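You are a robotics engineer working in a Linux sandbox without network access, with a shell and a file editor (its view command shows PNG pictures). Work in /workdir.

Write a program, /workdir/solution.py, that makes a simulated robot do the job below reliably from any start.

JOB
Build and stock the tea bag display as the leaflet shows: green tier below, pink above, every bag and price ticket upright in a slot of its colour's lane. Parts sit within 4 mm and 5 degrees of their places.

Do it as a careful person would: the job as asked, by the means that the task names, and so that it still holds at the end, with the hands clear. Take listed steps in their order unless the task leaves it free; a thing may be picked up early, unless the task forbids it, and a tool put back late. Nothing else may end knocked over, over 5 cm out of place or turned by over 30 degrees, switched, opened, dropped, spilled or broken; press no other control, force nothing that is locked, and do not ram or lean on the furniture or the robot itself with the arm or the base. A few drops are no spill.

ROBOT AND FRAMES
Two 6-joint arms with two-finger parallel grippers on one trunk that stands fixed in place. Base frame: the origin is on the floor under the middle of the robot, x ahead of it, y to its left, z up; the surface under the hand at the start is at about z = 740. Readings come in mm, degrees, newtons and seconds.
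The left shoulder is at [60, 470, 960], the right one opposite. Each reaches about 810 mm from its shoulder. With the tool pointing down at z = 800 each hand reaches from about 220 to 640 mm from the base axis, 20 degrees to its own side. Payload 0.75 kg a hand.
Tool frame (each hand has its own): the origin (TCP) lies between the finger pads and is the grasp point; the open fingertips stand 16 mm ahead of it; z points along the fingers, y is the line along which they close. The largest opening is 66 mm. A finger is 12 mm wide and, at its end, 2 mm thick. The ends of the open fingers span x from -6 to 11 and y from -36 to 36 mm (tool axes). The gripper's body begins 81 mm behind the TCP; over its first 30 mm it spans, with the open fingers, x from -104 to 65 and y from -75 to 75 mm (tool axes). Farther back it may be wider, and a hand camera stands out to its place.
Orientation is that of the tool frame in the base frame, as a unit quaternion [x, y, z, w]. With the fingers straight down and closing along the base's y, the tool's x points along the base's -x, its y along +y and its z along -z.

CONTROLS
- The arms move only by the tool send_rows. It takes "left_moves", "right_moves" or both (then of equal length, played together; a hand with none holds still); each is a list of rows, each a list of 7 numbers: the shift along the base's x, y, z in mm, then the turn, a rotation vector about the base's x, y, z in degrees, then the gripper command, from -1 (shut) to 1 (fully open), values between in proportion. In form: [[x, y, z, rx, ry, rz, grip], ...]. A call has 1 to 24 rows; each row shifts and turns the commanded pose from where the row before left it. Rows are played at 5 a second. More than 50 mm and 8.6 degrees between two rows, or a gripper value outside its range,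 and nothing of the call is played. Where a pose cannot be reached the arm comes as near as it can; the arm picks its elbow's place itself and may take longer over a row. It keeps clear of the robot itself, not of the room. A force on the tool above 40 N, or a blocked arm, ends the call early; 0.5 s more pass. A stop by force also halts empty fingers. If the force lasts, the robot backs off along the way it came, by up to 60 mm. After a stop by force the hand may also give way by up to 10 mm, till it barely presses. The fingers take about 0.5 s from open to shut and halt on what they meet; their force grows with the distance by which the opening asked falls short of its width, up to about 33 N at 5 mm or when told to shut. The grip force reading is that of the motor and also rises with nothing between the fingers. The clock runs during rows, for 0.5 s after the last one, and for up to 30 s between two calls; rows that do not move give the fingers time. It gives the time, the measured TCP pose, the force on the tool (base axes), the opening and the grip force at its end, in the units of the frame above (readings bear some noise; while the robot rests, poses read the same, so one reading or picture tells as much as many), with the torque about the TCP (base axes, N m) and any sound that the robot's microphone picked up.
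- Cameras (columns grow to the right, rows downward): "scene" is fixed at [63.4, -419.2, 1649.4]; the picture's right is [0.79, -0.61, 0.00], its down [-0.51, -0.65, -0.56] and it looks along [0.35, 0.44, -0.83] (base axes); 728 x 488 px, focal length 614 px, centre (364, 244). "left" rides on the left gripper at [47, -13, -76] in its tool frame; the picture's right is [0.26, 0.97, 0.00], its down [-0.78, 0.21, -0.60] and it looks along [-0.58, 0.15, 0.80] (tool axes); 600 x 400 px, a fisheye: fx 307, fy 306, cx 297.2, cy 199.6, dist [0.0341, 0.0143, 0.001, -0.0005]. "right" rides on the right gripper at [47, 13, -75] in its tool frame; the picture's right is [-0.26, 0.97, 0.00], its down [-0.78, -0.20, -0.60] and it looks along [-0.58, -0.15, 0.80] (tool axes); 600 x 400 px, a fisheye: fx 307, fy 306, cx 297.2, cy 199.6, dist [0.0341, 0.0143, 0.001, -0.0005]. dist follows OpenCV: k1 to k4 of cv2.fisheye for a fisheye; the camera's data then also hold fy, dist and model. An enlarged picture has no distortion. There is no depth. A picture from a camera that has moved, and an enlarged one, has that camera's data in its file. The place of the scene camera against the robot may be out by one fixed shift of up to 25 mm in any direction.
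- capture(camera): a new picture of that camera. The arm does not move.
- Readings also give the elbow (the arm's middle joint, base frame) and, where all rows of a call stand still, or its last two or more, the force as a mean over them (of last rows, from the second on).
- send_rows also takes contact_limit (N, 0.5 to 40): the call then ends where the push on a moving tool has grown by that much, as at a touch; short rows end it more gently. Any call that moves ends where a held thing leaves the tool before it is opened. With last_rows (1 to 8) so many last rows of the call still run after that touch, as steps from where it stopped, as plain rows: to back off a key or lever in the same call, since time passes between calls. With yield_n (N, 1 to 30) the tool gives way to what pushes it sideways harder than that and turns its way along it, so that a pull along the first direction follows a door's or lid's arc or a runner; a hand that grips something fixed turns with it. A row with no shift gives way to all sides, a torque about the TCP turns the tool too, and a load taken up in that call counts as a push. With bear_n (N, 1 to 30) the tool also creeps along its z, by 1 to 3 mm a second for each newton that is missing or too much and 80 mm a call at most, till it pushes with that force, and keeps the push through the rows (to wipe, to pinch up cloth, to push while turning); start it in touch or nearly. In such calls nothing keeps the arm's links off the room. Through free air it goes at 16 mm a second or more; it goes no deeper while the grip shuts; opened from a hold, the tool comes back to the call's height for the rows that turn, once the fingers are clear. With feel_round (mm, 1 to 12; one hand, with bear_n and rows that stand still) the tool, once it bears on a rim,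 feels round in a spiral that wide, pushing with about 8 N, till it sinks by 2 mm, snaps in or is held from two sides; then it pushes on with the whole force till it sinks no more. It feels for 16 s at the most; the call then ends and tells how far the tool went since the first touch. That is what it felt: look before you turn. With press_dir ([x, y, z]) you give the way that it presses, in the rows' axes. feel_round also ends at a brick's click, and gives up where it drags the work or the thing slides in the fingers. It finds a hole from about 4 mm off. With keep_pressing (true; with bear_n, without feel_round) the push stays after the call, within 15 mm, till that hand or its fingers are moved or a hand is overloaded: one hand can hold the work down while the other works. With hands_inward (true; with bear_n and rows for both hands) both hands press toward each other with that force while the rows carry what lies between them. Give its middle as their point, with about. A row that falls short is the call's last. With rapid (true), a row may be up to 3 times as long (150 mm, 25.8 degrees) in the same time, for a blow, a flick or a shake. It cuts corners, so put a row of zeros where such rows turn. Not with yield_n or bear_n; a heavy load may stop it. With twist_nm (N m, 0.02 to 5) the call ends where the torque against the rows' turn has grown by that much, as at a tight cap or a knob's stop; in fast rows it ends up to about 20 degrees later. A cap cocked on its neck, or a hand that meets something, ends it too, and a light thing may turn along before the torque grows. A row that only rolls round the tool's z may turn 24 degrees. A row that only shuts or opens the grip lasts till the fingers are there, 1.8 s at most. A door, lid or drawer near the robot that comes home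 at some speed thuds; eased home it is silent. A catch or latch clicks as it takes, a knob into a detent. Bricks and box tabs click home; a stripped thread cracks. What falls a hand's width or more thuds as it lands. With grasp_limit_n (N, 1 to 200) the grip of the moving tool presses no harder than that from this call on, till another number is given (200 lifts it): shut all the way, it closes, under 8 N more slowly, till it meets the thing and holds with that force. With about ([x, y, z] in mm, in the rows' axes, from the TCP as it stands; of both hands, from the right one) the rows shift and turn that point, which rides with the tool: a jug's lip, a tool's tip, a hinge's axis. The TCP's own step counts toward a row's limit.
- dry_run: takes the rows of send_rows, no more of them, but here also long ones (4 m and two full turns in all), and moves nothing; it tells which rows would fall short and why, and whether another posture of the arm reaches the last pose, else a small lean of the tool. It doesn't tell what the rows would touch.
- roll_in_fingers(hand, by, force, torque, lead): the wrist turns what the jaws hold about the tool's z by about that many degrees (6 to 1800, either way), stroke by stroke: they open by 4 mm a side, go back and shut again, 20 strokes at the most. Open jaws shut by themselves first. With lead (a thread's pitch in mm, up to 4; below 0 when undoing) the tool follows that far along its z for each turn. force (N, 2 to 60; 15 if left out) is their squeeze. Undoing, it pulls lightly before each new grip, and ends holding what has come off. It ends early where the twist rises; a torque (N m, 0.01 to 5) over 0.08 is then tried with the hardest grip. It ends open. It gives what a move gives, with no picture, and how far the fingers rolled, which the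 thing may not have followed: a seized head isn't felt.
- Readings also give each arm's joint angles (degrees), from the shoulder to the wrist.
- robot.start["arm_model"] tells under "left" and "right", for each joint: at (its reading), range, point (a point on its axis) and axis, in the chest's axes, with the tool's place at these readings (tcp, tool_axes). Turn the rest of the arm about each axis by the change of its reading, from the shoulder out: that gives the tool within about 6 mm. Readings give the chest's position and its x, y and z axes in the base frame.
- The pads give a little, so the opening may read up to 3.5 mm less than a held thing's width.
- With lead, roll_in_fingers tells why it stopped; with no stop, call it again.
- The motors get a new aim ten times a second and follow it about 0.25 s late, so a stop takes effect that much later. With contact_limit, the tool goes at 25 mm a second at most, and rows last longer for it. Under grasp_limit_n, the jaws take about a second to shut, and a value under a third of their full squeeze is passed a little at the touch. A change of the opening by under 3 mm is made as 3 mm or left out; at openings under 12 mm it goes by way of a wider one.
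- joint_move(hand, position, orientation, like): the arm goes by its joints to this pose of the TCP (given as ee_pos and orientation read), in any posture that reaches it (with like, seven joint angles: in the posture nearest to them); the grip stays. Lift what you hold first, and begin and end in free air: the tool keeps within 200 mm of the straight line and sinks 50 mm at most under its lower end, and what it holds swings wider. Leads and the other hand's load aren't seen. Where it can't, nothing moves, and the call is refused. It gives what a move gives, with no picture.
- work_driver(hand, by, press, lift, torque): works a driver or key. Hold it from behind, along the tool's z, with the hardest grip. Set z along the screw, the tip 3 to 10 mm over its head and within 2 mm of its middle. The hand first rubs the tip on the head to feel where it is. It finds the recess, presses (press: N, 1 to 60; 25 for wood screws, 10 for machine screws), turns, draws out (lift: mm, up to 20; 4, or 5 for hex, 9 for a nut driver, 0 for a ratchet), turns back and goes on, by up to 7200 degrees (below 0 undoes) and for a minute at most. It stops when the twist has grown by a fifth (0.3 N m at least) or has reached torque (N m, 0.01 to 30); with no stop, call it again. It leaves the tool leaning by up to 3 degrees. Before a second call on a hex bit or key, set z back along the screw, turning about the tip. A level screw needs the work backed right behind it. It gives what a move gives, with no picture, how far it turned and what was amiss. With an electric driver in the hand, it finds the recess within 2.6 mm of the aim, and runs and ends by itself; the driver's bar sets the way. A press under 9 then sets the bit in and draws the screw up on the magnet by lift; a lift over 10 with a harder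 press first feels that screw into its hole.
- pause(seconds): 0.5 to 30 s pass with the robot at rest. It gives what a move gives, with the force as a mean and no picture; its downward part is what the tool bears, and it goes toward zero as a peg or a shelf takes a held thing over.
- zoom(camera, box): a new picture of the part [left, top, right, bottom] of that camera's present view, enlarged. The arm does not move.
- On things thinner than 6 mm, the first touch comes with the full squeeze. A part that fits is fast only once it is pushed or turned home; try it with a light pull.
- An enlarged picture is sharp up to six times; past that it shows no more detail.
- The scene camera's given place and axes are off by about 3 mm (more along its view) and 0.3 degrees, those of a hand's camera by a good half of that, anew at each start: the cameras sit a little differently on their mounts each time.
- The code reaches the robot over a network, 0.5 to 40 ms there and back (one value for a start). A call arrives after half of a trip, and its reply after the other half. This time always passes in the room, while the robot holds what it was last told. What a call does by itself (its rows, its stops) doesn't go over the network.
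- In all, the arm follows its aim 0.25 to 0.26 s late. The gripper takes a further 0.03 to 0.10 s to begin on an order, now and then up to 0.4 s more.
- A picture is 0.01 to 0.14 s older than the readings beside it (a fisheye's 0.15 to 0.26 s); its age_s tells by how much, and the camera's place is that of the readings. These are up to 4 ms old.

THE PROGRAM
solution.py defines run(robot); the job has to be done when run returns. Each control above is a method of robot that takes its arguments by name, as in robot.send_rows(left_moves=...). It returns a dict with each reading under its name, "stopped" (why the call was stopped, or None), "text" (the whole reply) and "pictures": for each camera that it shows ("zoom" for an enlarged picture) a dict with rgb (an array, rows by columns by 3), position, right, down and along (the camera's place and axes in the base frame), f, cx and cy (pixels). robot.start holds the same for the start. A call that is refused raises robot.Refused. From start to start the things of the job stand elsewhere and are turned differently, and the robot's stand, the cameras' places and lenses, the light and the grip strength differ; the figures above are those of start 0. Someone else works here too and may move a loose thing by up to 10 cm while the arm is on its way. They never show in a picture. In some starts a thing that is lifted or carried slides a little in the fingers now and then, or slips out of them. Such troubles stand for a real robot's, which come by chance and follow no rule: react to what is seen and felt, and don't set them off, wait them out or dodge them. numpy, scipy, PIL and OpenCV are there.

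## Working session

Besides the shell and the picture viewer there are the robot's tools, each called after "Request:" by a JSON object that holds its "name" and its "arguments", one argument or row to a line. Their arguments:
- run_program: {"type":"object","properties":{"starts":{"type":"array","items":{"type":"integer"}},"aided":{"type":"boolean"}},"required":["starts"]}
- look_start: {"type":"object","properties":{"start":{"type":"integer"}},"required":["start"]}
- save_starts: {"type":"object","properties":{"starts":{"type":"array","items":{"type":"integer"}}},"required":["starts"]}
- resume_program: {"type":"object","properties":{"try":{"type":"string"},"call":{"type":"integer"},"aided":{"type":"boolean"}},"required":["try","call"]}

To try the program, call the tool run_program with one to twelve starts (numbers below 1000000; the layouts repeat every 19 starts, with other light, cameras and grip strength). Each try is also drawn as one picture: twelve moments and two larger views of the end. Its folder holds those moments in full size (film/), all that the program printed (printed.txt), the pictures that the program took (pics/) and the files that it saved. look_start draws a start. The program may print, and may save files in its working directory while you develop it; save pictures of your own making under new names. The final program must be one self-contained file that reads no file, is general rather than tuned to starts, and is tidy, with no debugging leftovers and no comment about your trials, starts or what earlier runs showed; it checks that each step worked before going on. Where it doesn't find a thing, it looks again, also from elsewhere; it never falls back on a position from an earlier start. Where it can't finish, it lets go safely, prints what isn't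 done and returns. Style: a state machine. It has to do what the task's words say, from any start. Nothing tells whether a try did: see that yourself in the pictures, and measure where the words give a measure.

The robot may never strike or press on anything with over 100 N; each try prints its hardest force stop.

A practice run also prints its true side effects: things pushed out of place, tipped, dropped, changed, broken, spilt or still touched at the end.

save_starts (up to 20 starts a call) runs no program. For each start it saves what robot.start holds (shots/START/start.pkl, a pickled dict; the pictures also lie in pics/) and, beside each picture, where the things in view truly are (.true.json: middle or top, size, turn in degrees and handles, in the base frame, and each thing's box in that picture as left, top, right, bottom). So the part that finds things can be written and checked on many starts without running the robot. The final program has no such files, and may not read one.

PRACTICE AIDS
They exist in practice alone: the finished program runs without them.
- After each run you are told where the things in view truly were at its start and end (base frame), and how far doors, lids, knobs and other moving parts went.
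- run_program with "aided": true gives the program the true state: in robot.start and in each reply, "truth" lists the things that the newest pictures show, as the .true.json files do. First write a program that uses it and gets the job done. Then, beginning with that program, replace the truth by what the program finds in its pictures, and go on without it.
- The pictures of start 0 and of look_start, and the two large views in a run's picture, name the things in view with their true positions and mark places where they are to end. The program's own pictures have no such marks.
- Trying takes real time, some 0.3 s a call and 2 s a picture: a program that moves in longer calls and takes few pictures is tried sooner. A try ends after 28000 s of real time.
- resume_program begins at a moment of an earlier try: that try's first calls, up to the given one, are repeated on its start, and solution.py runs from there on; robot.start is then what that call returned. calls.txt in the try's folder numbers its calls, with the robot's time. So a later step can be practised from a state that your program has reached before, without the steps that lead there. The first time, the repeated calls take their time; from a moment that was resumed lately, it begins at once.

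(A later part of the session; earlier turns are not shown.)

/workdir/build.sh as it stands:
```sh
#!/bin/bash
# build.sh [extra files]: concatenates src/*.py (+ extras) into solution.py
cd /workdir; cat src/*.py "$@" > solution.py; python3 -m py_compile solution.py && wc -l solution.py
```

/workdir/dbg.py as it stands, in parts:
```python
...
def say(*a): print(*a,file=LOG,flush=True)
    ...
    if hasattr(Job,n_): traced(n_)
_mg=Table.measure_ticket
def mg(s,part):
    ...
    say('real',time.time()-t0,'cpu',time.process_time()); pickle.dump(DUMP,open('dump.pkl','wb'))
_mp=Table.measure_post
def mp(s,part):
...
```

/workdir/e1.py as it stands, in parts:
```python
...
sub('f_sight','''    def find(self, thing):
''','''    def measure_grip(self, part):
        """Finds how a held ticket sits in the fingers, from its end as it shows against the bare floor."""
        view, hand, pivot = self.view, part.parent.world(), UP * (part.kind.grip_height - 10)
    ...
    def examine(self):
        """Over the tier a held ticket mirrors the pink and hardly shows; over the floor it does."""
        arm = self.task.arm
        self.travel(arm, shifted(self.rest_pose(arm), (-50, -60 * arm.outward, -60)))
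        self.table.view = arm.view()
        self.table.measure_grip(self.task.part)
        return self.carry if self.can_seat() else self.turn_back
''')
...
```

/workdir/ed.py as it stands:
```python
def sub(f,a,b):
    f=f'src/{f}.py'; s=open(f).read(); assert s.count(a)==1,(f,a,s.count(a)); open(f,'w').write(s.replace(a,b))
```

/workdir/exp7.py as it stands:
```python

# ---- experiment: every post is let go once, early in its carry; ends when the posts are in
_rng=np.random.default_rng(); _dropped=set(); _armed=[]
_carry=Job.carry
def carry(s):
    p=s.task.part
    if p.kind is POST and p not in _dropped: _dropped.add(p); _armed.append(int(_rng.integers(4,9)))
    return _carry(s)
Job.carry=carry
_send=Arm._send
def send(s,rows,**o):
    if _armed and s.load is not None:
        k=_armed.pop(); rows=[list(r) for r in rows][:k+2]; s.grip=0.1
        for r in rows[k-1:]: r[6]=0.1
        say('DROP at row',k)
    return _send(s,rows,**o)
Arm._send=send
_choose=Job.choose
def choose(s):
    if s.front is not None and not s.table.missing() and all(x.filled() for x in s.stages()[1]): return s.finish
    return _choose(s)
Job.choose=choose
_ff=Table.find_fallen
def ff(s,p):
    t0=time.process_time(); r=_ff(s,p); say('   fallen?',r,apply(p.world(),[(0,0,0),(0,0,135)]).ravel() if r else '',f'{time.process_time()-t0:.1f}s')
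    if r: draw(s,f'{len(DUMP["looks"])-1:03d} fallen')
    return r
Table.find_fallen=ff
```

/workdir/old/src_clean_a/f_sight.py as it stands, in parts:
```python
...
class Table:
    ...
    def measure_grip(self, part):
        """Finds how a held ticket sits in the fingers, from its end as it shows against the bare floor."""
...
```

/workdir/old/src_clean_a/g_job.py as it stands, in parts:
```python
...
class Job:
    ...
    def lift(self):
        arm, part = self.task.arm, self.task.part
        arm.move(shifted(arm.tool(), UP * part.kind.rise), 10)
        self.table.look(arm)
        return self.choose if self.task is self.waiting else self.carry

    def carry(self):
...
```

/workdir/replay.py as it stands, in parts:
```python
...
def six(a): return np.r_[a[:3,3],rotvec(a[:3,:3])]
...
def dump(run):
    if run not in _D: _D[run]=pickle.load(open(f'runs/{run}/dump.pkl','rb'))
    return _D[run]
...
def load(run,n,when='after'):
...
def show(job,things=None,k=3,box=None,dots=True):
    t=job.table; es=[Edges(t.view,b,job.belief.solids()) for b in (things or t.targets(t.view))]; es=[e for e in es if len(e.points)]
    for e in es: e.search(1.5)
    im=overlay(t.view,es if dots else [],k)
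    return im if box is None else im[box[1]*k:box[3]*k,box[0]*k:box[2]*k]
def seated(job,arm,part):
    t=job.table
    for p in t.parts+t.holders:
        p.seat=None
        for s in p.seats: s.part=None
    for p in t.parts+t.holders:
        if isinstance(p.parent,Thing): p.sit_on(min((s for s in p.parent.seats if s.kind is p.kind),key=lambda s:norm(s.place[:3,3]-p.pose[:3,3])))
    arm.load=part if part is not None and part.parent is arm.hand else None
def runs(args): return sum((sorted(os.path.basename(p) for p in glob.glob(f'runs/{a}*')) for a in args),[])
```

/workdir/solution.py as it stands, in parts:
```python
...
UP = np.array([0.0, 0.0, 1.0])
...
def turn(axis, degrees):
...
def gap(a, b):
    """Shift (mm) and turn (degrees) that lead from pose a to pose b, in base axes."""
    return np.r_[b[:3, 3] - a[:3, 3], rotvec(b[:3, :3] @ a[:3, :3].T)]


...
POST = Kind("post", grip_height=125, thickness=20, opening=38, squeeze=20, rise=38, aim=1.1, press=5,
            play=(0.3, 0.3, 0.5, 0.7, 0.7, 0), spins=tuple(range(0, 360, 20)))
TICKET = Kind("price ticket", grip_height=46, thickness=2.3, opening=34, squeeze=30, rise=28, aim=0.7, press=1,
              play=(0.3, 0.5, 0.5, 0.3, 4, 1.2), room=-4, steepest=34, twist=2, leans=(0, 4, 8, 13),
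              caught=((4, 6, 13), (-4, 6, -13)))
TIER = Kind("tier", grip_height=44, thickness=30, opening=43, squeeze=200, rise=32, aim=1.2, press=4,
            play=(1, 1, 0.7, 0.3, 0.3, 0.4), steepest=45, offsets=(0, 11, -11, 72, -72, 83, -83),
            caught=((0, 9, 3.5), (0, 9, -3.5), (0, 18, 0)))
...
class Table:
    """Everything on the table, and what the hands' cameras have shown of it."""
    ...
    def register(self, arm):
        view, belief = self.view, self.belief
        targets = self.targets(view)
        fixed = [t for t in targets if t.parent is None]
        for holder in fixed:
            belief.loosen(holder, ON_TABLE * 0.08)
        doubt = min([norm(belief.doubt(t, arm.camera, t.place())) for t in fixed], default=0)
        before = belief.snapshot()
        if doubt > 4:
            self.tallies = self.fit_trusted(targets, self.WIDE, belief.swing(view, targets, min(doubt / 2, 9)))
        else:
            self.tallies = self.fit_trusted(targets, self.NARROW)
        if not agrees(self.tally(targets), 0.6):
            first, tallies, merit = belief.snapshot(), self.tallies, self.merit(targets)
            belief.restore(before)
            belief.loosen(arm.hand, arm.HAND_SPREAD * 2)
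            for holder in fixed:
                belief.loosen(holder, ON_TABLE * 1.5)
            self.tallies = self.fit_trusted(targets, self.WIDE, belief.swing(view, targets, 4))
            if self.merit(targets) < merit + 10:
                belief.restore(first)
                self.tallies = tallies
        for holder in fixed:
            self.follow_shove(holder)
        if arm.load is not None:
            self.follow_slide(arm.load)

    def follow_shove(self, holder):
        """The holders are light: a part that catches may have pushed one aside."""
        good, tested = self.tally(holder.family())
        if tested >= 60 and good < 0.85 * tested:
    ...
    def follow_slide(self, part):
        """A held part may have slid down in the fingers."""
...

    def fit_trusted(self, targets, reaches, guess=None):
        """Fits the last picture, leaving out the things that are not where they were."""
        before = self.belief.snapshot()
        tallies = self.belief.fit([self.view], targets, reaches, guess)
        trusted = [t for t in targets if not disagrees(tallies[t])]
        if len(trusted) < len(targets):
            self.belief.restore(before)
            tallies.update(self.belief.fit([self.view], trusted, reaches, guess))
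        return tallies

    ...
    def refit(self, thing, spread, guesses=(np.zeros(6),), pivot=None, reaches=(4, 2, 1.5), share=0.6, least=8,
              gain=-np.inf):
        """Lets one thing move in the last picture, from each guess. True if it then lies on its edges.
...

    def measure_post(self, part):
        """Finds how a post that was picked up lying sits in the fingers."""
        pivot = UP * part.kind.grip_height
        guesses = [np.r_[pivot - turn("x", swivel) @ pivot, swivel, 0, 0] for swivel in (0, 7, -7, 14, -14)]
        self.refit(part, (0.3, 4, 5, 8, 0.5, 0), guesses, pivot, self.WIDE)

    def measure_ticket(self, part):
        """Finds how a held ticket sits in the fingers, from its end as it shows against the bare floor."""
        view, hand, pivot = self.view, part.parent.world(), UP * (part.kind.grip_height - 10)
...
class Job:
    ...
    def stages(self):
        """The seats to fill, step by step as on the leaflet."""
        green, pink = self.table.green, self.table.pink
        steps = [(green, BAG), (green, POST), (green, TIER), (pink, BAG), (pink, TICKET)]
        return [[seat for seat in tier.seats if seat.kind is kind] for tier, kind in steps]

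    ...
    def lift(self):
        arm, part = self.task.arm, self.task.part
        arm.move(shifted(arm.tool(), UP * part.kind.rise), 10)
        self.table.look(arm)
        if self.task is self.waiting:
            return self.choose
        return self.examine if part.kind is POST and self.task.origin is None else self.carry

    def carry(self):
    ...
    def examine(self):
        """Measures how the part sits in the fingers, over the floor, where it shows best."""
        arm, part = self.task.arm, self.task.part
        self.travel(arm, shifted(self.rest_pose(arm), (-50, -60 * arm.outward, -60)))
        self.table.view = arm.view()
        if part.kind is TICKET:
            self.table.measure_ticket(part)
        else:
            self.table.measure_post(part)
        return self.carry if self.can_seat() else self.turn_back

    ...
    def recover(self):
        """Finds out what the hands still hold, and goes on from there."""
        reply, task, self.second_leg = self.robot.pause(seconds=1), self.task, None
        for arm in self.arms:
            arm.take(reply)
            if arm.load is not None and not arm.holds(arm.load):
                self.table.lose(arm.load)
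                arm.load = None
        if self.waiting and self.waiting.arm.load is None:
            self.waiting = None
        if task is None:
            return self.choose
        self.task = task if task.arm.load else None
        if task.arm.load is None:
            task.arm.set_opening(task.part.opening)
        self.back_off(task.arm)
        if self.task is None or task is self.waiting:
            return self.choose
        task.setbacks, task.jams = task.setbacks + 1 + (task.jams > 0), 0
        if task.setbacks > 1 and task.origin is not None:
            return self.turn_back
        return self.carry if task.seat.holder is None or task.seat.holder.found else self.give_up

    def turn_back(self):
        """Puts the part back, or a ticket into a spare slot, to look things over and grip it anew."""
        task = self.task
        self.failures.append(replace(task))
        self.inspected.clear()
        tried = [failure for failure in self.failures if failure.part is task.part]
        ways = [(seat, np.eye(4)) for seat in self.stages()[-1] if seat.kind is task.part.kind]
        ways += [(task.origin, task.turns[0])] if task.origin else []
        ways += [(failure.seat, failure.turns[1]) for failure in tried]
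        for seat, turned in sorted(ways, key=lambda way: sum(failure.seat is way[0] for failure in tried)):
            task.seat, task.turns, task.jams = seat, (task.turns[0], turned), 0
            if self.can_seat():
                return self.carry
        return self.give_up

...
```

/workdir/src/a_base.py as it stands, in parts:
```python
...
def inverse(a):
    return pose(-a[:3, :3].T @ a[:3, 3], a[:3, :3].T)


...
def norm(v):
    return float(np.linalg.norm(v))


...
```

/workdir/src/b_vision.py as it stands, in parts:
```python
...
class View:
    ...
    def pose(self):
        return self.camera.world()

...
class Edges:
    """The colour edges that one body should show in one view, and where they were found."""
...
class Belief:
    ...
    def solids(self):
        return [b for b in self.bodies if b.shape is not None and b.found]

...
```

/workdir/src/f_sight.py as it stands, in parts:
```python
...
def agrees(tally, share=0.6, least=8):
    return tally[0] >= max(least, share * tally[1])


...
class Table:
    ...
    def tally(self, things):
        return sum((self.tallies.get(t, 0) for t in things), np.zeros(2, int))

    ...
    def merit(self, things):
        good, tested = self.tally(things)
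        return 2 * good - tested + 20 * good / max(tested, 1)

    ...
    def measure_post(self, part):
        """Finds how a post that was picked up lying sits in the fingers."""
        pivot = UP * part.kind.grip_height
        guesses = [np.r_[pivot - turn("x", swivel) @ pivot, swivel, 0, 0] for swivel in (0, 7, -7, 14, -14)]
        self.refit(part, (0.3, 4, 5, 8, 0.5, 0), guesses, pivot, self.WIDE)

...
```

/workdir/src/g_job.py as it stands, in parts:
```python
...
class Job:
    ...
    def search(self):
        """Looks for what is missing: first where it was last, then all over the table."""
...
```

View /workdir/m.png

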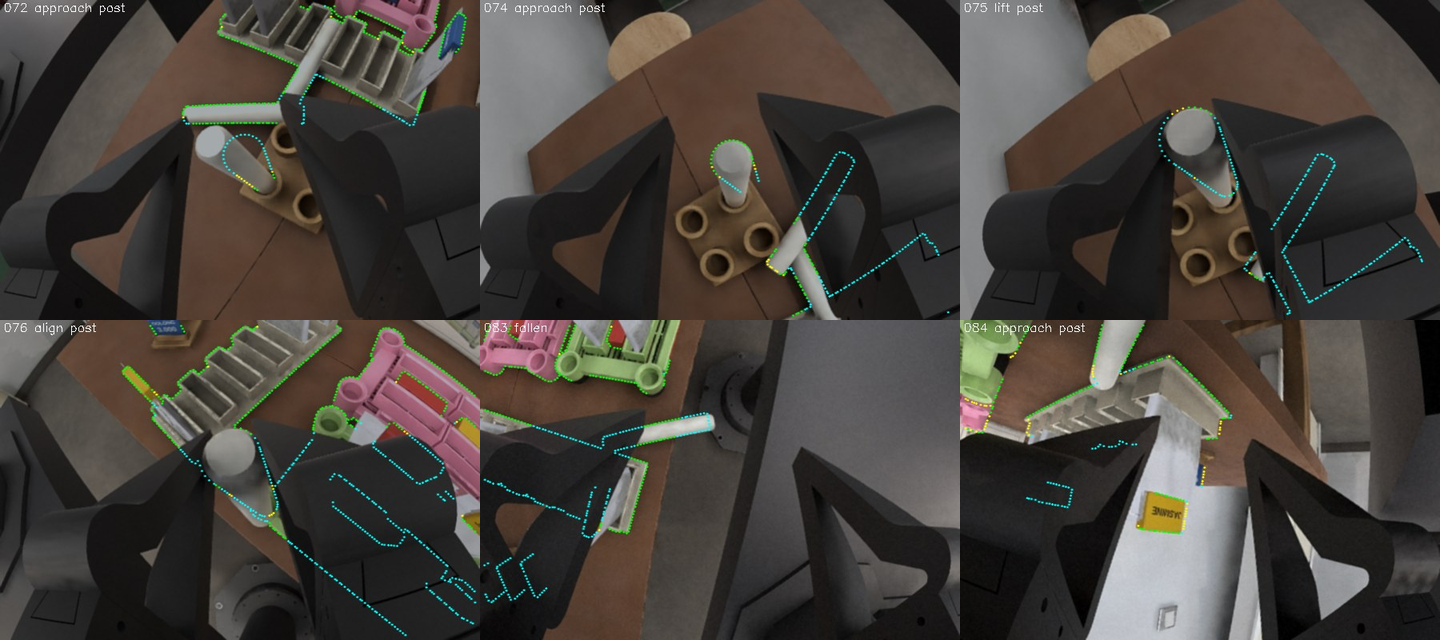

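```bash
cd /workdir && cat > t_mp.py <<'E'
"""wide in-hand refit of posts on replayed looks"""
from replay import *
import time
ims=[]; n_all=0
for run in runs(sys.argv[1:]):
    try: D=dump(run)
    except Exception: continue
    for n,L in enumerate(D['looks']):
        if L['state'] in('lift','align') and L['part'] is not None and L['names'][L['part']]=='post':
            job,arm,p=load(run,n); seated(job,arm,p); t=job.table
            if p.parent is not arm.hand: continue
            e=Edges(t.view,p,job.belief.solids())
            if not len(e.points): continue
            e.search(1.5); t.tallies={p:e.tally()}; t0=t.tallies[p]; m0=t.merit([p]); p0=p.pose; n_all+=1
            if agrees(t0,0.6,0): continue
            a=show(job,[p],1,(150,60,450,400))
            t.measure_post(p); top=pose((0,0,125)); ch=six(inverse(p0@top)@p.pose@top)
            print(run,n,L['state'],t0,t.tallies[p],f'gain {t.merit([p])-m0:.0f}',ch.round(1),flush=True)
            if norm(ch)>1.5: ims+=[a,show(job,[p],1,(150,60,450,400))]
print(n_all)
if ims:
    ims=ims[:18]; ims+=[ims[0]*0]*(-len(ims)%6); im=np.vstack([np.hstack(ims[i:i+6]) for i in range(0,len(ims),6)]); cv2.imwrite('m.png',cv2.resize(im,None,fx=.85,fy=.85,interpolation=cv2.INTER_AREA)[...,::-1])
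E
ls -d runs/03[1-5]* | wc -l; ./py t_mp.py 038 035 034 | tail -50
```

```text
40
038_start174 65 lift [11 26] [24 27] gain 34 [ 0.2  0.6 -0.8 -0.  -0.9 -0. ]
038_start4 50 lift [ 0 11] [16 17] gain 45 [ 0.1 -5.1 -9.4  2.4  0.  -0. ]
038_start4 65 align [16 40] [33 38] gain 45 [-0.   1.2  0.9  4.6  0.3 -0. ]
038_start4 90 align [42 75] [62 75] gain 45 [-0.2 -3.2  0.9  3.1  0.3  0. ]
038_start4 91 align [10 79] [58 74] gain 114 [ 0.2  0.2  0.   0.9 -1.6  0. ]
038_start5 73 lift [14 24] [15 18] gain 13 [-0.  -0.4 -0.4 -0.3 -0.   0. ]
038_start7 75 lift [ 6 22] [33 42] gain 44 [-0.3 -0.3 -0.5 -3.8  2.   0. ]
038_start7 76 align [ 6 23] [35 38] gain 56 [-0.3  0.1 -0.6 -3.9  1.9  0. ]
038_start7 77 align [ 4 21] [34 36] gain 60 [-0.3  0.3 -0.5 -5.2  1.6  0. ]
038_start7 78 align [ 5 21] [34 36] gain 57 [-0.2  0.  -0.5 -6.5  1.3 -0. ]
038_start7 79 align [ 4 21] [37 41] gain 60 [-0.2 -0.  -0.4 -8.2  1.  -0. ]
038_start7 80 align [ 5 20] [36 41] gain 54 [ -0.    0.   -0.9 -11.8   0.5  -0. ]
038_start7 97 lift [22 43] [30 31] gain 37 [ 0.1  1.1  2.1 -0.  -0.6  0. ]
035_start165 57 lift [13 23] [21 22] gain 25 [-0.  -0.7 -2.3  0.2  0.4 -0. ]
035_start165 61 lift [ 8 16] [8 9] gain 15 [ 0.   0.4 -1.4  1.4  0.  -0. ]
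035_start165 62 align [ 8 20] [ 8 11] gain 16 [ 0.   0.7 -2.2  3.9 -0.  -0. ]
035_start166 57 lift [3 8] [3 8] gain 0 [-0. -0.  0.  0.  0.  0.]
034_start160 58 align [ 8 16] [10 12] gain 15 [ 0.   0.6 -1.6  4.5 -0.   0. ]
034_start164 52 align [ 5 15] [ 5 15] gain 0 [-0.  0.  0.  0.  0.  0.]
034_start164 60 align [10 17] [17 19] gain 18 [-0.  -0.3  3.7  0.7  0.   0. ]
034_start165 58 lift [10 17] [12 12] gain 17 [-0.   0.3 -1.9 -0.1 -0.  -0. ]
034_start165 59 align [ 8 21] [ 8 21] gain 0 [ 0. -0. -0.  0.  0.  0.]
034_start166 55 lift [ 5 12] [ 5 12] gain 0 [-0.  0.  0.  0.  0.  0.]
034_start166 56 align [ 9 17] [ 9 15] gain 3 [ 0.  -0.2 -0.7 -2.2 -0.  -0. ]
034_start166 64 align [ 9 17] [10 14] gain 9 [ 0.  -0.  -1.2  0.3 -0.  -0. ]
219
```

View /workdir/m.png

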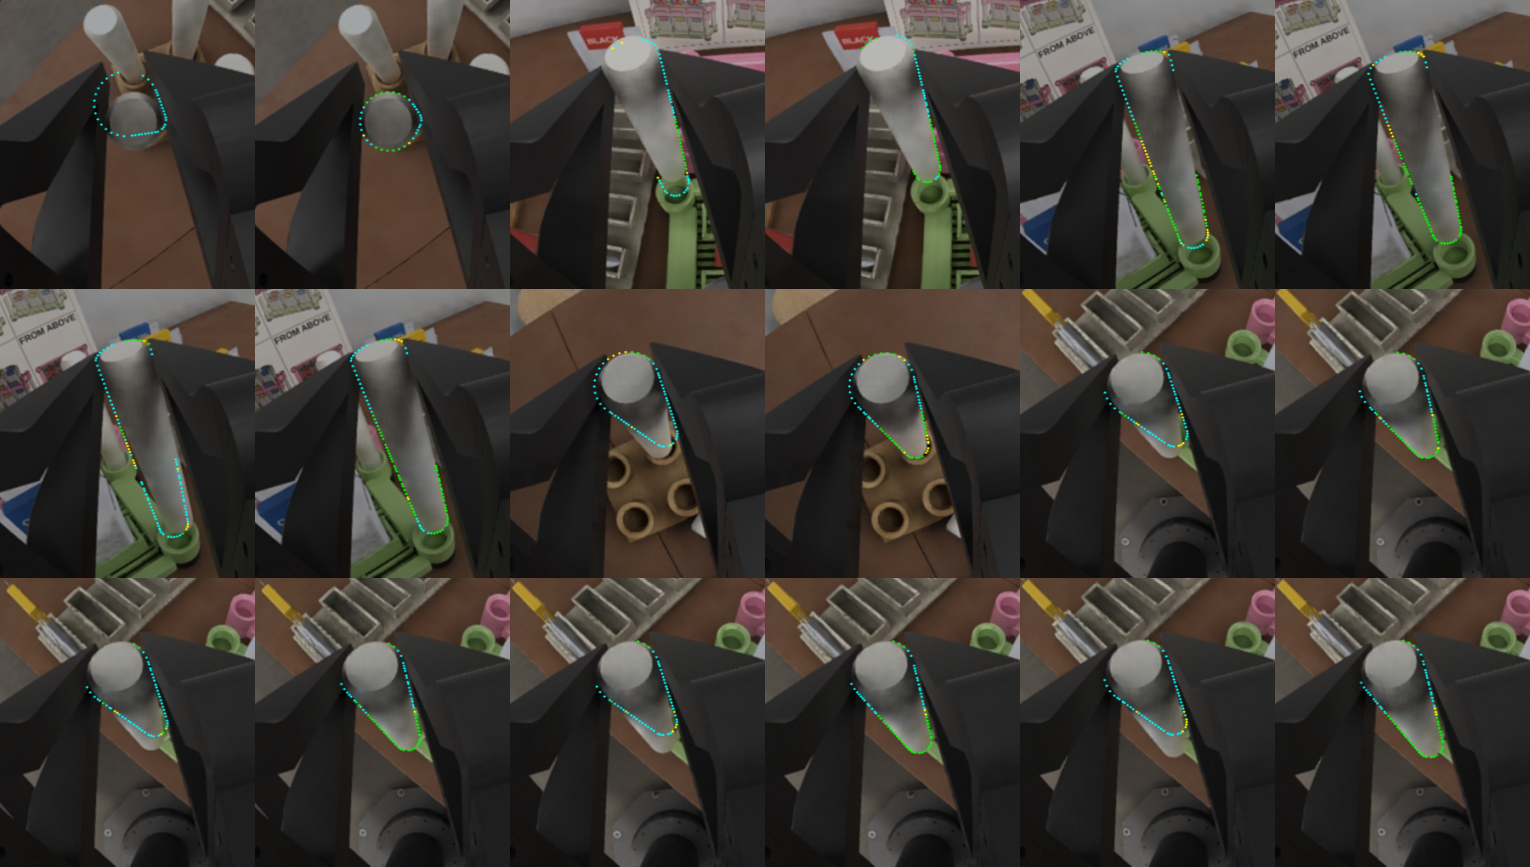

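```bash
cd /workdir && python3 - <<'E'
from ed import sub
sub('f_sight','''    def measure_post(self, part):
        """Finds how a post that was picked up lying sits in the fingers."""
        pivot = UP * part.kind.grip_height
        guesses = [np.r_[pivot - turn("x", swivel) @ pivot, swivel, 0, 0] for swivel in (0, 7, -7, 14, -14)]
        self.refit(part, (0.3, 4, 5, 8, 0.5, 0), guesses, pivot, self.WIDE)

    def measure_ticket(self, part):
''','''    def measure_grip(self, part):
''')
sub('f_sight','''            self.follow_slide(arm.load)

''','''            self.follow_slide(arm.load)
            if arm.load.kind is POST and not agrees(self.tally([arm.load])):
                self.follow_swivel(arm.load)

''')
sub('f_sight','''    def fit_trusted(self''','''    def follow_swivel(self, post):
        """A held post may have turned in the fingers, or have been picked up askew."""
        pivot = UP * post.kind.grip_height
        swivels = [np.r_[pivot - turn("x", by) @ pivot, by, 0, 0] for by in (0, 7, -7, 14, -14)]
        self.refit(post, (0.3, 4, 5, 8, 0.7, 0), swivels, pivot, self.WIDE, gain=30)

    def fit_trusted(self''')
sub('g_job','''        if self.task is self.waiting:
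            return self.choose
        return self.examine if part.kind is POST and self.task.origin is None else self.carry
''','''        return self.choose if self.task is self.waiting else self.carry
''')
sub('g_job','''        """Measures how the part sits in the fingers, over the floor, where it shows best."""
        arm, part = self.task.arm, self.task.part
''','''        """Over the tier a held ticket mirrors the pink and hardly shows; over the floor it does."""
        arm = self.task.arm
''')
sub('g_job','''        if part.kind is TICKET:
            self.table.measure_ticket(part)
        else:
            self.table.measure_post(part)
''','''        self.table.measure_grip(self.task.part)
''')
sub('g_job','''        ways = [(seat, np.eye(4)) for seat in self.stages()[-1] if seat.kind is task.part.kind]
        ways += [(task.origin, task.turns[0])] if task.origin else []
''','''        spare = [(seat, task.turns[1]) for seat in self.stages()[self.step] if seat.kind is task.part.kind]
        back = [(task.origin, task.turns[0])] if task.origin else []
        ways = spare + back if task.part.kind is TICKET else back or spare
''')
sub('g_job','''        if task.setbacks > 1 and task.origin is not None:
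''','''        if task.setbacks > 1 and (task.origin or task.part.kind is not TIER):
''')
sub('g_job','''"""Puts the part back, or a ticket into a spare slot, to look things over and grip it anew."""''','''"""Puts the part back, or into a spare seat, to look things over and grip it anew."""''')
s=open('dbg.py').read()
s=s[:s.index('_mp=Table.measure_post')].replace('Table.measure_ticket','Table.measure_grip')
s+='''_mp=Table.follow_swivel
def mp(s,part):
    p0=part.pose; t0=s.tally([part]); _mp(s,part); top=pose((0,0,125))
    if norm(gap(p0,part.pose))>1e-6: say(f'   swivel {six(inverse(p0@top)@part.pose@top)} {t0} {s.tally([part])}')
Table.follow_swivel=mp
'''
open('dbg.py','w').write(s)
E
./build.sh; awk 'length>120{print FILENAME": "FNR}' src/*.py; diff <(cat old/src_clean_a/*.py) solution.py | grep -c '^[<>]'; for s in 174 9; do grep -E '^(TASK|!)|fallen\? True|judge' runs/038_start$s/log.txt | tail -12 | cut -c1-170; done
```

```text
2102 solution.py
170
TASK left post from [ 742.5 -416.9  747.9] to [457.7 119.2 762. ] Grip(tilt=30, camera_above=True, offset=0) cost inf t=1052.0
!Trouble('the post or its place is out of reach')
TASK left post from [ 742.5 -416.9  747.9] to [457.7 119.2 762. ] Grip(tilt=30, camera_above=True, offset=0) cost inf t=1059.8
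!Trouble('the post or its place is out of reach')
TASK left post from [ 742.5 -416.9  747.9] to [457.7 119.2 762. ] Grip(tilt=30, camera_above=True, offset=0) cost inf t=1066.2
!Trouble('the post or its place is out of reach')
TASK left post from [ 742.5 -416.9  747.9] to [457.7 119.2 762. ] Grip(tilt=30, camera_above=True, offset=0) cost inf t=1072.1
!Trouble('the post or its place is out of reach')
TASK left post from [ 742.5 -416.9  747.9] to [457.7 119.2 762. ] Grip(tilt=30, camera_above=True, offset=0) cost inf t=1076.1
!Trouble('the post or its place is out of reach')
TASK left post from [ 742.5 -416.9  747.9] to [457.7 119.2 762. ] Grip(tilt=30, camera_above=True, offset=0) cost inf t=1080.0
!Trouble('the post or its place is out of reach')
TASK right post from [ 487.1 -377.4  748. ] to [ 415.  -110.4  762. ] Grip(tilt=15, camera_above=True, offset=0) cost 2.1 t=554.9
!Trouble('the post has left the fingers')
   fallen? True [ 477.3 -329.1  782.4  377.3 -245.   748.8] 0.7s
TASK right post from [ 440.1 -388.1  747.9] to [ 415.1 -110.5  762. ] Grip(tilt=15, camera_above=True, offset=0) cost 2.4 t=605.2
!Trouble('the post has left the fingers')
   fallen? True [ 439.2 -389.3  748.5  423.3 -376.8  881.9] 0.8s
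TASK right post from [ 478.5 -328.4  784. ] to [ 414.9 -110.7  762. ] Grip(tilt=30, camera_above=True, offset=-13) cost 15.9 t=650.1
TASK right post from [ 438.8 -390.   748.5] to [316.  180.4 762. ] Grip(tilt=40, camera_above=True, offset=-10) cost 5.9 t=715.1
TASK right post from [ 428.3 -342.   747.9] to [ 315.4 -109.5  762. ] Grip(tilt=22, camera_above=True, offset=0) cost 1.7 t=771.8
!Trouble('the post has left the fingers')
   fallen? True [ 412.2 -281.6  737.1  412.6 -282.1  872.1] 0.7s
TASK right post from [ 412.2 -281.6  737.1] to [ 315.3 -109.7  762. ] Grip(tilt=30, camera_above=True, offset=0) cost 1.9 t=817.5
```

```bash
cd /workdir && ./py mock.py 3 | tail -2 && ./build.sh dbg.py exp7.py
```

```text
3 23 39s calls 412 rows 3590 [409. -26.] Ly:15L13(20)
2255 solution.py
```

Request:
{"name": "run_program", "arguments": {
  "starts": [1,7,10,11,13,16],
  "aided": true
}}

```text
start 1: the program ran to its end; ended at 770 s after 366 calls; force stops 0; side effects: none; picture: runs/039_start1/film.png
truly, at the start (base frame, mm): green rack tier middle [531.0, -35.0, 761.0], turned -85.0 degrees; pink rack tier middle [352.0, -31.0, 761.0], turned -90.0 degrees; yellow-tagged tea bag middle [325.0, 200.0, 799.0], turned -86.0 degrees; red-tagged tea bag middle [371.0, 204.0, 799.0], turned -86.0 degrees; blue-tagged tea bag middle [417.0, 207.0, 799.0], turned -86.0 degrees; blue-tagged tea bag middle [463.0, 211.0, 799.0], turned -86.0 degrees; yellow-tagged tea bag middle [509.0, 214.0, 799.0], turned -86.0 degrees; red-tagged tea bag middle [555.0, 218.0, 799.0], turned -86.0 degrees; red-tagged tea bag middle [348.0, -289.0, 799.0], turned -89.0 degrees; blue-tagged tea bag middle [394.0, -288.0, 799.0], turned -89.0 degrees; yellow-tagged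 tea bag middle [440.0, -287.0, 799.0], turned -89.0 degrees; red-tagged tea bag middle [486.0, -286.0, 799.0], turned -89.0 degrees; yellow-tagged tea bag middle [532.0, -285.0, 799.0], turned -89.0 degrees; blue-tagged tea bag middle [578.0, -284.0, 799.0], turned -89.0 degrees; rack post middle [564.0, -415.0, 815.0], turned -99.0 degrees; rack post middle [612.0, -422.0, 815.0], turned -99.0 degrees
truly, at the end (base frame, mm): green rack tier middle [351.0, -19.0, 761.0], turned -89.0 degrees; pink rack tier middle [497.0, -10.0, 761.0], turned -90.0 degrees; yellow-tagged tea bag middle [326.0, -19.0, 816.0], turned -90.0 degrees; red-tagged tea bag middle [371.0, 204.0, 799.0], turned -86.0 degrees; blue-tagged tea bag middle [328.0, -102.0, 816.0], turned -89.0 degrees; blue-tagged tea bag middle [378.0, -102.0, 816.0], turned -89.0 degrees; yellow-tagged tea bag middle [376.0, -20.0, 816.0], turned -89.0 degrees; red-tagged tea bag middle [554.0, 218.0, 799.0], turned -86.0 degrees; red-tagged tea bag middle [324.0, 64.0, 816.0], turned -90.0 degrees; blue-tagged tea bag middle [394.0, -288.0, 799.0], turned -89.0 degrees; yellow-tagged tea bag middle [440.0, -287.0, 799.0], turned -89.0 degrees; red-tagged tea bag middle [375.0, 64.0, 816.0], turned -90.0 degrees; yellow-tagged tea bag middle [532.0, -285.0, 799.0], turned -89.0 degrees; blue-tagged tea bag middle [578.0, -284.0, 799.0], turned -89.0 degrees; rack post middle [399.0, 127.0, 829.0], turned 2.0 degrees; rack post middle [303.0, -165.0, 829.0], turned -156.0 degrees
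Setback: the post has left the fingers
Setback: the post has left the fingers
Setback: the post has left the fingers
Setback: the post has left the fingers
Not done: pink tier on the posts (0 of 1 in place); pink tier's bags (0 of 6 in place); price tickets (0 of 3 in place)

start 7: the program ran to its end; ended at 937 s after 442 calls; force stops 0; side effects: none; picture: runs/039_start7/film.png
truly, at the start (base frame, mm): green rack tier middle [539.0, 97.0, 761.0], turned -99.0 degrees; pink rack tier middle [353.0, 85.0, 761.0], turned -87.0 degrees; yellow-tagged tea bag middle [310.0, 355.0, 799.0], turned -96.0 degrees; red-tagged tea bag middle [356.0, 351.0, 799.0], turned -96.0 degrees; blue-tagged tea bag middle [402.0, 346.0, 799.0], turned -96.0 degrees; blue-tagged tea bag middle [448.0, 341.0, 799.0], turned -96.0 degrees; yellow-tagged tea bag middle [494.0, 337.0, 799.0], turned -96.0 degrees; red-tagged tea bag middle [539.0, 332.0, 799.0], turned -96.0 degrees; red-tagged tea bag middle [330.0, -145.0, 799.0], turned -90.0 degrees; blue-tagged tea bag middle [376.0, -145.0, 799.0], turned -90.0 degrees; yellow-tagged tea bag middle [422.0, -145.0, 799.0], turned -90.0 degrees; red-tagged tea bag middle [468.0, -145.0, 799.0], turned -90.0 degrees; yellow-tagged tea bag middle [514.0, -145.0, 799.0], turned -90.0 degrees; blue-tagged tea bag middle [560.0, -145.0, 799.0], turned -90.0 degrees; rack post middle [467.0, -280.0, 815.0], turned -87.0 degrees; rack post middle [515.0, -278.0, 815.0], turned -87.0 degrees
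truly, at the end (base frame, mm): green rack tier middle [349.0, 75.0, 761.0], turned -90.0 degrees; pink rack tier middle [493.0, 75.0, 761.0], turned -90.0 degrees; yellow-tagged tea bag middle [310.0, 355.0, 800.0], turned -96.0 degrees; red-tagged tea bag middle [375.0, 157.0, 816.0], turned -91.0 degrees; blue-tagged tea bag middle [324.0, -7.0, 816.0], turned -90.0 degrees; blue-tagged tea bag middle [374.0, -9.0, 816.0], turned -90.0 degrees; yellow-tagged tea bag middle [493.0, 337.0, 800.0], turned -96.0 degrees; red-tagged tea bag middle [539.0, 332.0, 799.0], turned -96.0 degrees; red-tagged tea bag middle [329.0, -145.0, 799.0], turned -90.0 degrees; blue-tagged tea bag middle [375.0, -145.0, 799.0], turned -90.0 degrees; yellow-tagged tea bag middle [323.0, 74.0, 816.0], turned -90.0 degrees; red-tagged tea bag middle [326.0, 158.0, 816.0], turned -90.0 degrees; yellow-tagged tea bag middle [376.0, 76.0, 816.0], turned -90.0 degrees; blue-tagged tea bag middle [559.0, -145.0, 799.0], turned -90.0 degrees; rack post middle [399.0, -70.0, 829.0], turned 178.0 degrees; rack post middle [691.0, -262.0, 750.0], turned -158.0 degrees
Setback: the post has left the fingers
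Setback: the post has left the fingers
Setback: the post has left the fingers
Setback: something holds up the right arm
Setback: something holds up the right arm
Setback: the post has left the fingers
Setback: the post or its place is out of reach
Setback: the post or its place is out of reach
Setback: the post or its place is out of reach
Setback: the post or its place is out of reach
Setback: the post or its place is out of reach
Setback: the post or its place is out of reach
Setback: the post or its place is out of reach
Not done: posts (3 of 4 in place); pink tier on the posts (0 of 1 in place); pink tier's bags (0 of 6 in place); price tickets (0 of 3 in place)

start 10: the program ran to its end; ended at 944 s after 451 calls; force stops 0; side effects: none; picture: runs/039_start10/film.png
truly, at the start (base frame, mm): green rack tier middle [584.0, -42.0, 761.0], turned -87.0 degrees; pink rack tier middle [424.0, -50.0, 761.0], turned -90.0 degrees; yellow-tagged tea bag middle [384.0, 187.0, 799.0], turned -87.0 degrees; red-tagged tea bag middle [430.0, 189.0, 799.0], turned -87.0 degrees; blue-tagged tea bag middle [475.0, 192.0, 799.0], turned -87.0 degrees; blue-tagged tea bag middle [521.0, 194.0, 799.0], turned -87.0 degrees; yellow-tagged tea bag middle [567.0, 196.0, 799.0], turned -87.0 degrees; red-tagged tea bag middle [613.0, 198.0, 799.0], turned -87.0 degrees; red-tagged tea bag middle [376.0, -308.0, 799.0], turned -89.0 degrees; blue-tagged tea bag middle [422.0, -307.0, 799.0], turned -89.0 degrees; yellow-tagged tea bag middle [468.0, -306.0, 799.0], turned -89.0 degrees; red-tagged tea bag middle [514.0, -305.0, 799.0], turned -89.0 degrees; yellow-tagged tea bag middle [560.0, -303.0, 799.0], turned -89.0 degrees; blue-tagged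 tea bag middle [606.0, -302.0, 799.0], turned -89.0 degrees; rack post middle [547.0, -413.0, 815.0], turned -114.0 degrees; rack post middle [591.0, -433.0, 815.0], turned -114.0 degrees
truly, at the end (base frame, mm): green rack tier middle [425.0, -29.0, 761.0], turned -89.0 degrees; pink rack tier middle [568.0, -24.0, 761.0], turned -90.0 degrees; yellow-tagged tea bag middle [383.0, 187.0, 799.0], turned -87.0 degrees; red-tagged tea bag middle [429.0, 189.0, 799.0], turned -87.0 degrees; blue-tagged tea bag middle [401.0, -112.0, 816.0], turned -89.0 degrees; blue-tagged tea bag middle [452.0, -110.0, 816.0], turned -89.0 degrees; yellow-tagged tea bag middle [400.0, -29.0, 816.0], turned -89.0 degrees; red-tagged tea bag middle [613.0, 198.0, 799.0], turned -87.0 degrees; blue-tagged tea bag middle [422.0, -307.0, 799.0], turned -89.0 degrees; yellow-tagged tea bag middle [452.0, -27.0, 816.0], turned -89.0 degrees; red-tagged tea bag middle [400.0, 53.0, 816.0], turned -89.0 degrees; yellow-tagged tea bag middle [560.0, -303.0, 799.0], turned -89.0 degrees; blue-tagged tea bag middle [616.0, -302.0, 800.0], turned -89.0 degrees; rack post middle [584.0, -327.0, 756.0], turned 2.0 degrees; rack post middle [377.0, -175.0, 830.0], turned 10.0 degrees; rack post middle [478.0, -172.0, 829.0], turned -143.0 degrees
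Setback: the right arm cannot reach
Setback: the right arm cannot reach
Setback: the post has left the fingers
Setback: the post has left the fingers
Setback: the post has left the fingers
Setback: the post has left the fingers
Setback: the post or its place is out of reach
Setback: the post or its place is out of reach
Setback: the post or its place is out of reach
Setback: the post or its place is out of reach
Setback: the post or its place is out of reach
Setback: the post or its place is out of reach
Setback: the post or its place is out of reach
Not done: posts (3 of 4 in place); pink tier on the posts (0 of 1 in place); pink tier's bags (0 of 6 in place); price tickets (0 of 3 in place)

start 11: the program ran to its end; ended at 842 s after 400 calls; force stops 0; side effects: none; picture: runs/039_start11/film.png
truly, at the start (base frame, mm): green rack tier middle [535.0, 40.0, 761.0], turned -85.0 degrees; pink rack tier middle [360.0, 28.0, 761.0], turned -94.0 degrees; yellow-tagged tea bag middle [328.0, 301.0, 799.0], turned -92.0 degrees; red-tagged tea bag middle [373.0, 299.0, 799.0], turned -92.0 degrees; blue-tagged tea bag middle [419.0, 297.0, 799.0], turned -92.0 degrees; blue-tagged tea bag middle [465.0, 295.0, 799.0], turned -92.0 degrees; yellow-tagged tea bag middle [511.0, 293.0, 799.0], turned -92.0 degrees; red-tagged tea bag middle [557.0, 292.0, 799.0], turned -92.0 degrees; red-tagged tea bag middle [298.0, -208.0, 799.0], turned -91.0 degrees; blue-tagged tea bag middle [344.0, -209.0, 799.0], turned -91.0 degrees; yellow-tagged tea bag middle [390.0, -210.0, 799.0], turned -91.0 degrees; red-tagged tea bag middle [436.0, -211.0, 799.0], turned -91.0 degrees; yellow-tagged tea bag middle [482.0, -212.0, 799.0], turned -91.0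 degrees; blue-tagged tea bag middle [528.0, -213.0, 799.0], turned -91.0 degrees; rack post middle [494.0, -314.0, 815.0], turned -95.0 degrees; rack post middle [542.0, -318.0, 815.0], turned -95.0 degrees
truly, at the end (base frame, mm): green rack tier middle [358.0, 12.0, 761.0], turned -90.0 degrees; pink rack tier middle [504.0, 9.0, 761.0], turned -90.0 degrees; yellow-tagged tea bag middle [327.0, 301.0, 799.0], turned -92.0 degrees; red-tagged tea bag middle [373.0, 299.0, 799.0], turned -92.0 degrees; blue-tagged tea bag middle [333.0, -70.0, 816.0], turned -90.0 degrees; blue-tagged tea bag middle [384.0, -70.0, 816.0], turned -90.0 degrees; yellow-tagged tea bag middle [511.0, 293.0, 799.0], turned -92.0 degrees; red-tagged tea bag middle [557.0, 292.0, 799.0], turned -92.0 degrees; red-tagged tea bag middle [334.0, 95.0, 816.0], turned -90.0 degrees; blue-tagged tea bag middle [344.0, -209.0, 799.0], turned -91.0 degrees; yellow-tagged tea bag middle [385.0, 13.0, 816.0], turned -90.0 degrees; red-tagged tea bag middle [383.0, 94.0, 816.0], turned -90.0 degrees; yellow-tagged tea bag middle [334.0, 13.0, 816.0], turned -90.0 degrees; blue-tagged tea bag middle [528.0, -213.0, 799.0], turned -91.0 degrees; rack post middle [409.0, -133.0, 829.0], turned -24.0 degrees; rack post middle [452.0, -341.0, 765.0], turned -84.0 degrees
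Setback: the post has left the fingers
Setback: the post has left the fingers
Setback: the post is not where it was
Setback: the post has left the fingers
Setback: the post has left the fingers
Setback: the post or its place is out of reach
Setback: the post or its place is out of reach
Setback: the post or its place is out of reach
Setback: the post or its place is out of reach
Setback: the post or its place is out of reach
Setback: the post or its place is out of reach
Setback: the post or its place is out of reach
Setback: the post or its place is out of reach
Not done: posts (3 of 4 in place); pink tier on the posts (0 of 1 in place); pink tier's bags (0 of 6 in place); price tickets (0 of 3 in place)

start 13: the program ran to its end; ended at 738 s after 370 calls; force stops 0; side effects: rack post on the floor; picture: runs/039_start13/film.png
truly, at the start (base frame, mm): green rack tier middle [547.0, 12.0, 761.0], turned -87.0 degrees; pink rack tier middle [374.0, 0.0, 761.0], turned -88.0 degrees; yellow-tagged tea bag middle [340.0, 247.0, 799.0], turned -87.0 degrees; red-tagged tea bag middle [386.0, 250.0, 799.0], turned -87.0 degrees; blue-tagged tea bag middle [432.0, 253.0, 799.0], turned -87.0 degrees; blue-tagged tea bag middle [478.0, 255.0, 799.0], turned -87.0 degrees; yellow-tagged tea bag middle [524.0, 258.0, 799.0], turned -87.0 degrees; red-tagged tea bag middle [570.0, 260.0, 799.0], turned -87.0 degrees; red-tagged tea bag middle [345.0, -252.0, 799.0], turned -84.0 degrees; blue-tagged tea bag middle [391.0, -247.0, 799.0], turned -84.0 degrees; yellow-tagged tea bag middle [437.0, -242.0, 799.0], turned -84.0 degrees; red-tagged tea bag middle [483.0, -237.0, 799.0], turned -84.0 degrees; yellow-tagged tea bag middle [528.0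, -232.0, 799.0], turned -84.0 degrees; blue-tagged tea bag middle [574.0, -227.0, 799.0], turned -84.0 degrees; rack post middle [428.0, -372.0, 815.0], turned -119.0 degrees; rack post middle [470.0, -396.0, 815.0], turned -119.0 degrees
truly, at the end (base frame, mm): green rack tier middle [373.0, 7.0, 761.0], turned -89.0 degrees; pink rack tier middle [521.0, 10.0, 761.0], turned -89.0 degrees; yellow-tagged tea bag middle [348.0, 6.0, 816.0], turned -89.0 degrees; red-tagged tea bag middle [386.0, 250.0, 799.0], turned -87.0 degrees; blue-tagged tea bag middle [350.0, -77.0, 816.0], turned -89.0 degrees; blue-tagged tea bag middle [400.0, -75.0, 816.0], turned -90.0 degrees; yellow-tagged tea bag middle [524.0, 258.0, 799.0], turned -87.0 degrees; red-tagged tea bag middle [570.0, 260.0, 799.0], turned -87.0 degrees; red-tagged tea bag middle [399.0, 92.0, 816.0], turned -90.0 degrees; blue-tagged tea bag middle [391.0, -247.0, 799.0], turned -84.0 degrees; yellow-tagged tea bag middle [398.0, 9.0, 816.0], turned -89.0 degrees; red-tagged tea bag middle [347.0, 91.0, 816.0], turned -89.0 degrees; yellow-tagged tea bag middle [528.0, -232.0, 799.0], turned -84.0 degrees; blue-tagged tea bag middle [574.0, -227.0, 799.0], turned -84.0 degrees; rack post middle [422.0, 154.0, 830.0], turned 39.0 degrees; rack post middle [470.0, -396.0, 815.0], turned -120.0 degrees
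Setback: the post has left the fingers
Setback: the post has left the fingers
The post was not found.
Not done: posts (1 of 4 in place); pink tier on the posts (0 of 1 in place); pink tier's bags (0 of 6 in place); price tickets (0 of 3 in place)

start 16: the program ran to its end; ended at 801 s after 395 calls; force stops 0; side effects: none; picture: runs/039_start16/film.png
truly, at the start (base frame, mm): green rack tier middle [535.0, 3.0, 761.0], turned -91.0 degrees; pink rack tier middle [372.0, 0.0, 761.0], turned -86.0 degrees; yellow-tagged tea bag middle [365.0, 239.0, 799.0], turned -91.0 degrees; red-tagged tea bag middle [411.0, 237.0, 799.0], turned -91.0 degrees; blue-tagged tea bag middle [457.0, 236.0, 799.0], turned -91.0 degrees; blue-tagged tea bag middle [503.0, 235.0, 799.0], turned -91.0 degrees; yellow-tagged tea bag middle [549.0, 234.0, 799.0], turned -91.0 degrees; red-tagged tea bag middle [595.0, 233.0, 799.0], turned -91.0 degrees; red-tagged tea bag middle [328.0, -257.0, 799.0], turned -85.0 degrees; blue-tagged tea bag middle [374.0, -253.0, 799.0], turned -85.0 degrees; yellow-tagged tea bag middle [420.0, -249.0, 799.0], turned -85.0 degrees; red-tagged tea bag middle [466.0, -245.0, 799.0], turned -85.0 degrees; yellow-tagged tea bag middle [512.0, -241.0, 799.0], turned -85.0 degrees; blue-tagged tea bag middle [557.0, -237.0, 799.0], turned -85.0 degrees; rack post middle [498.0, -384.0, 815.0], turned -58.0 degrees; rack post middle [539.0, -358.0, 815.0], turned -58.0 degrees
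truly, at the end (base frame, mm): green rack tier middle [369.0, -3.0, 761.0], turned -91.0 degrees; pink rack tier middle [519.0, -3.0, 761.0], turned -90.0 degrees; yellow-tagged tea bag middle [344.0, -3.0, 816.0], turned -90.0 degrees; red-tagged tea bag middle [411.0, 237.0, 799.0], turned -91.0 degrees; blue-tagged tea bag middle [344.0, -87.0, 816.0], turned -90.0 degrees; blue-tagged tea bag middle [393.0, -85.0, 816.0], turned -91.0 degrees; yellow-tagged tea bag middle [549.0, 234.0, 799.0], turned -91.0 degrees; red-tagged tea bag middle [595.0, 233.0, 799.0], turned -91.0 degrees; red-tagged tea bag middle [393.0, 79.0, 816.0], turned -91.0 degrees; blue-tagged tea bag middle [374.0, -253.0, 800.0], turned -85.0 degrees; yellow-tagged tea bag middle [394.0, -3.0, 816.0], turned -91.0 degrees; red-tagged tea bag middle [347.0, 80.0, 816.0], turned -91.0 degrees; yellow-tagged tea bag middle [511.0, -241.0, 800.0], turned -85.0 degrees; blue-tagged tea bag middle [557.0, -237.0, 800.0], turned -85.0 degrees; rack post middle [318.0, -148.0, 829.0], turned -10.0 degrees; rack post middle [421.0, 142.0, 829.0], turned 109.0 degrees
Setback: the post has left the fingers
Setback: the post has left the fingers
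Setback: the post has left the fingers
Setback: the post has left the fingers
Not done: pink tier on the posts (0 of 1 in place); pink tier's bags (0 of 6 in place); price tickets (0 of 3 in place)
```

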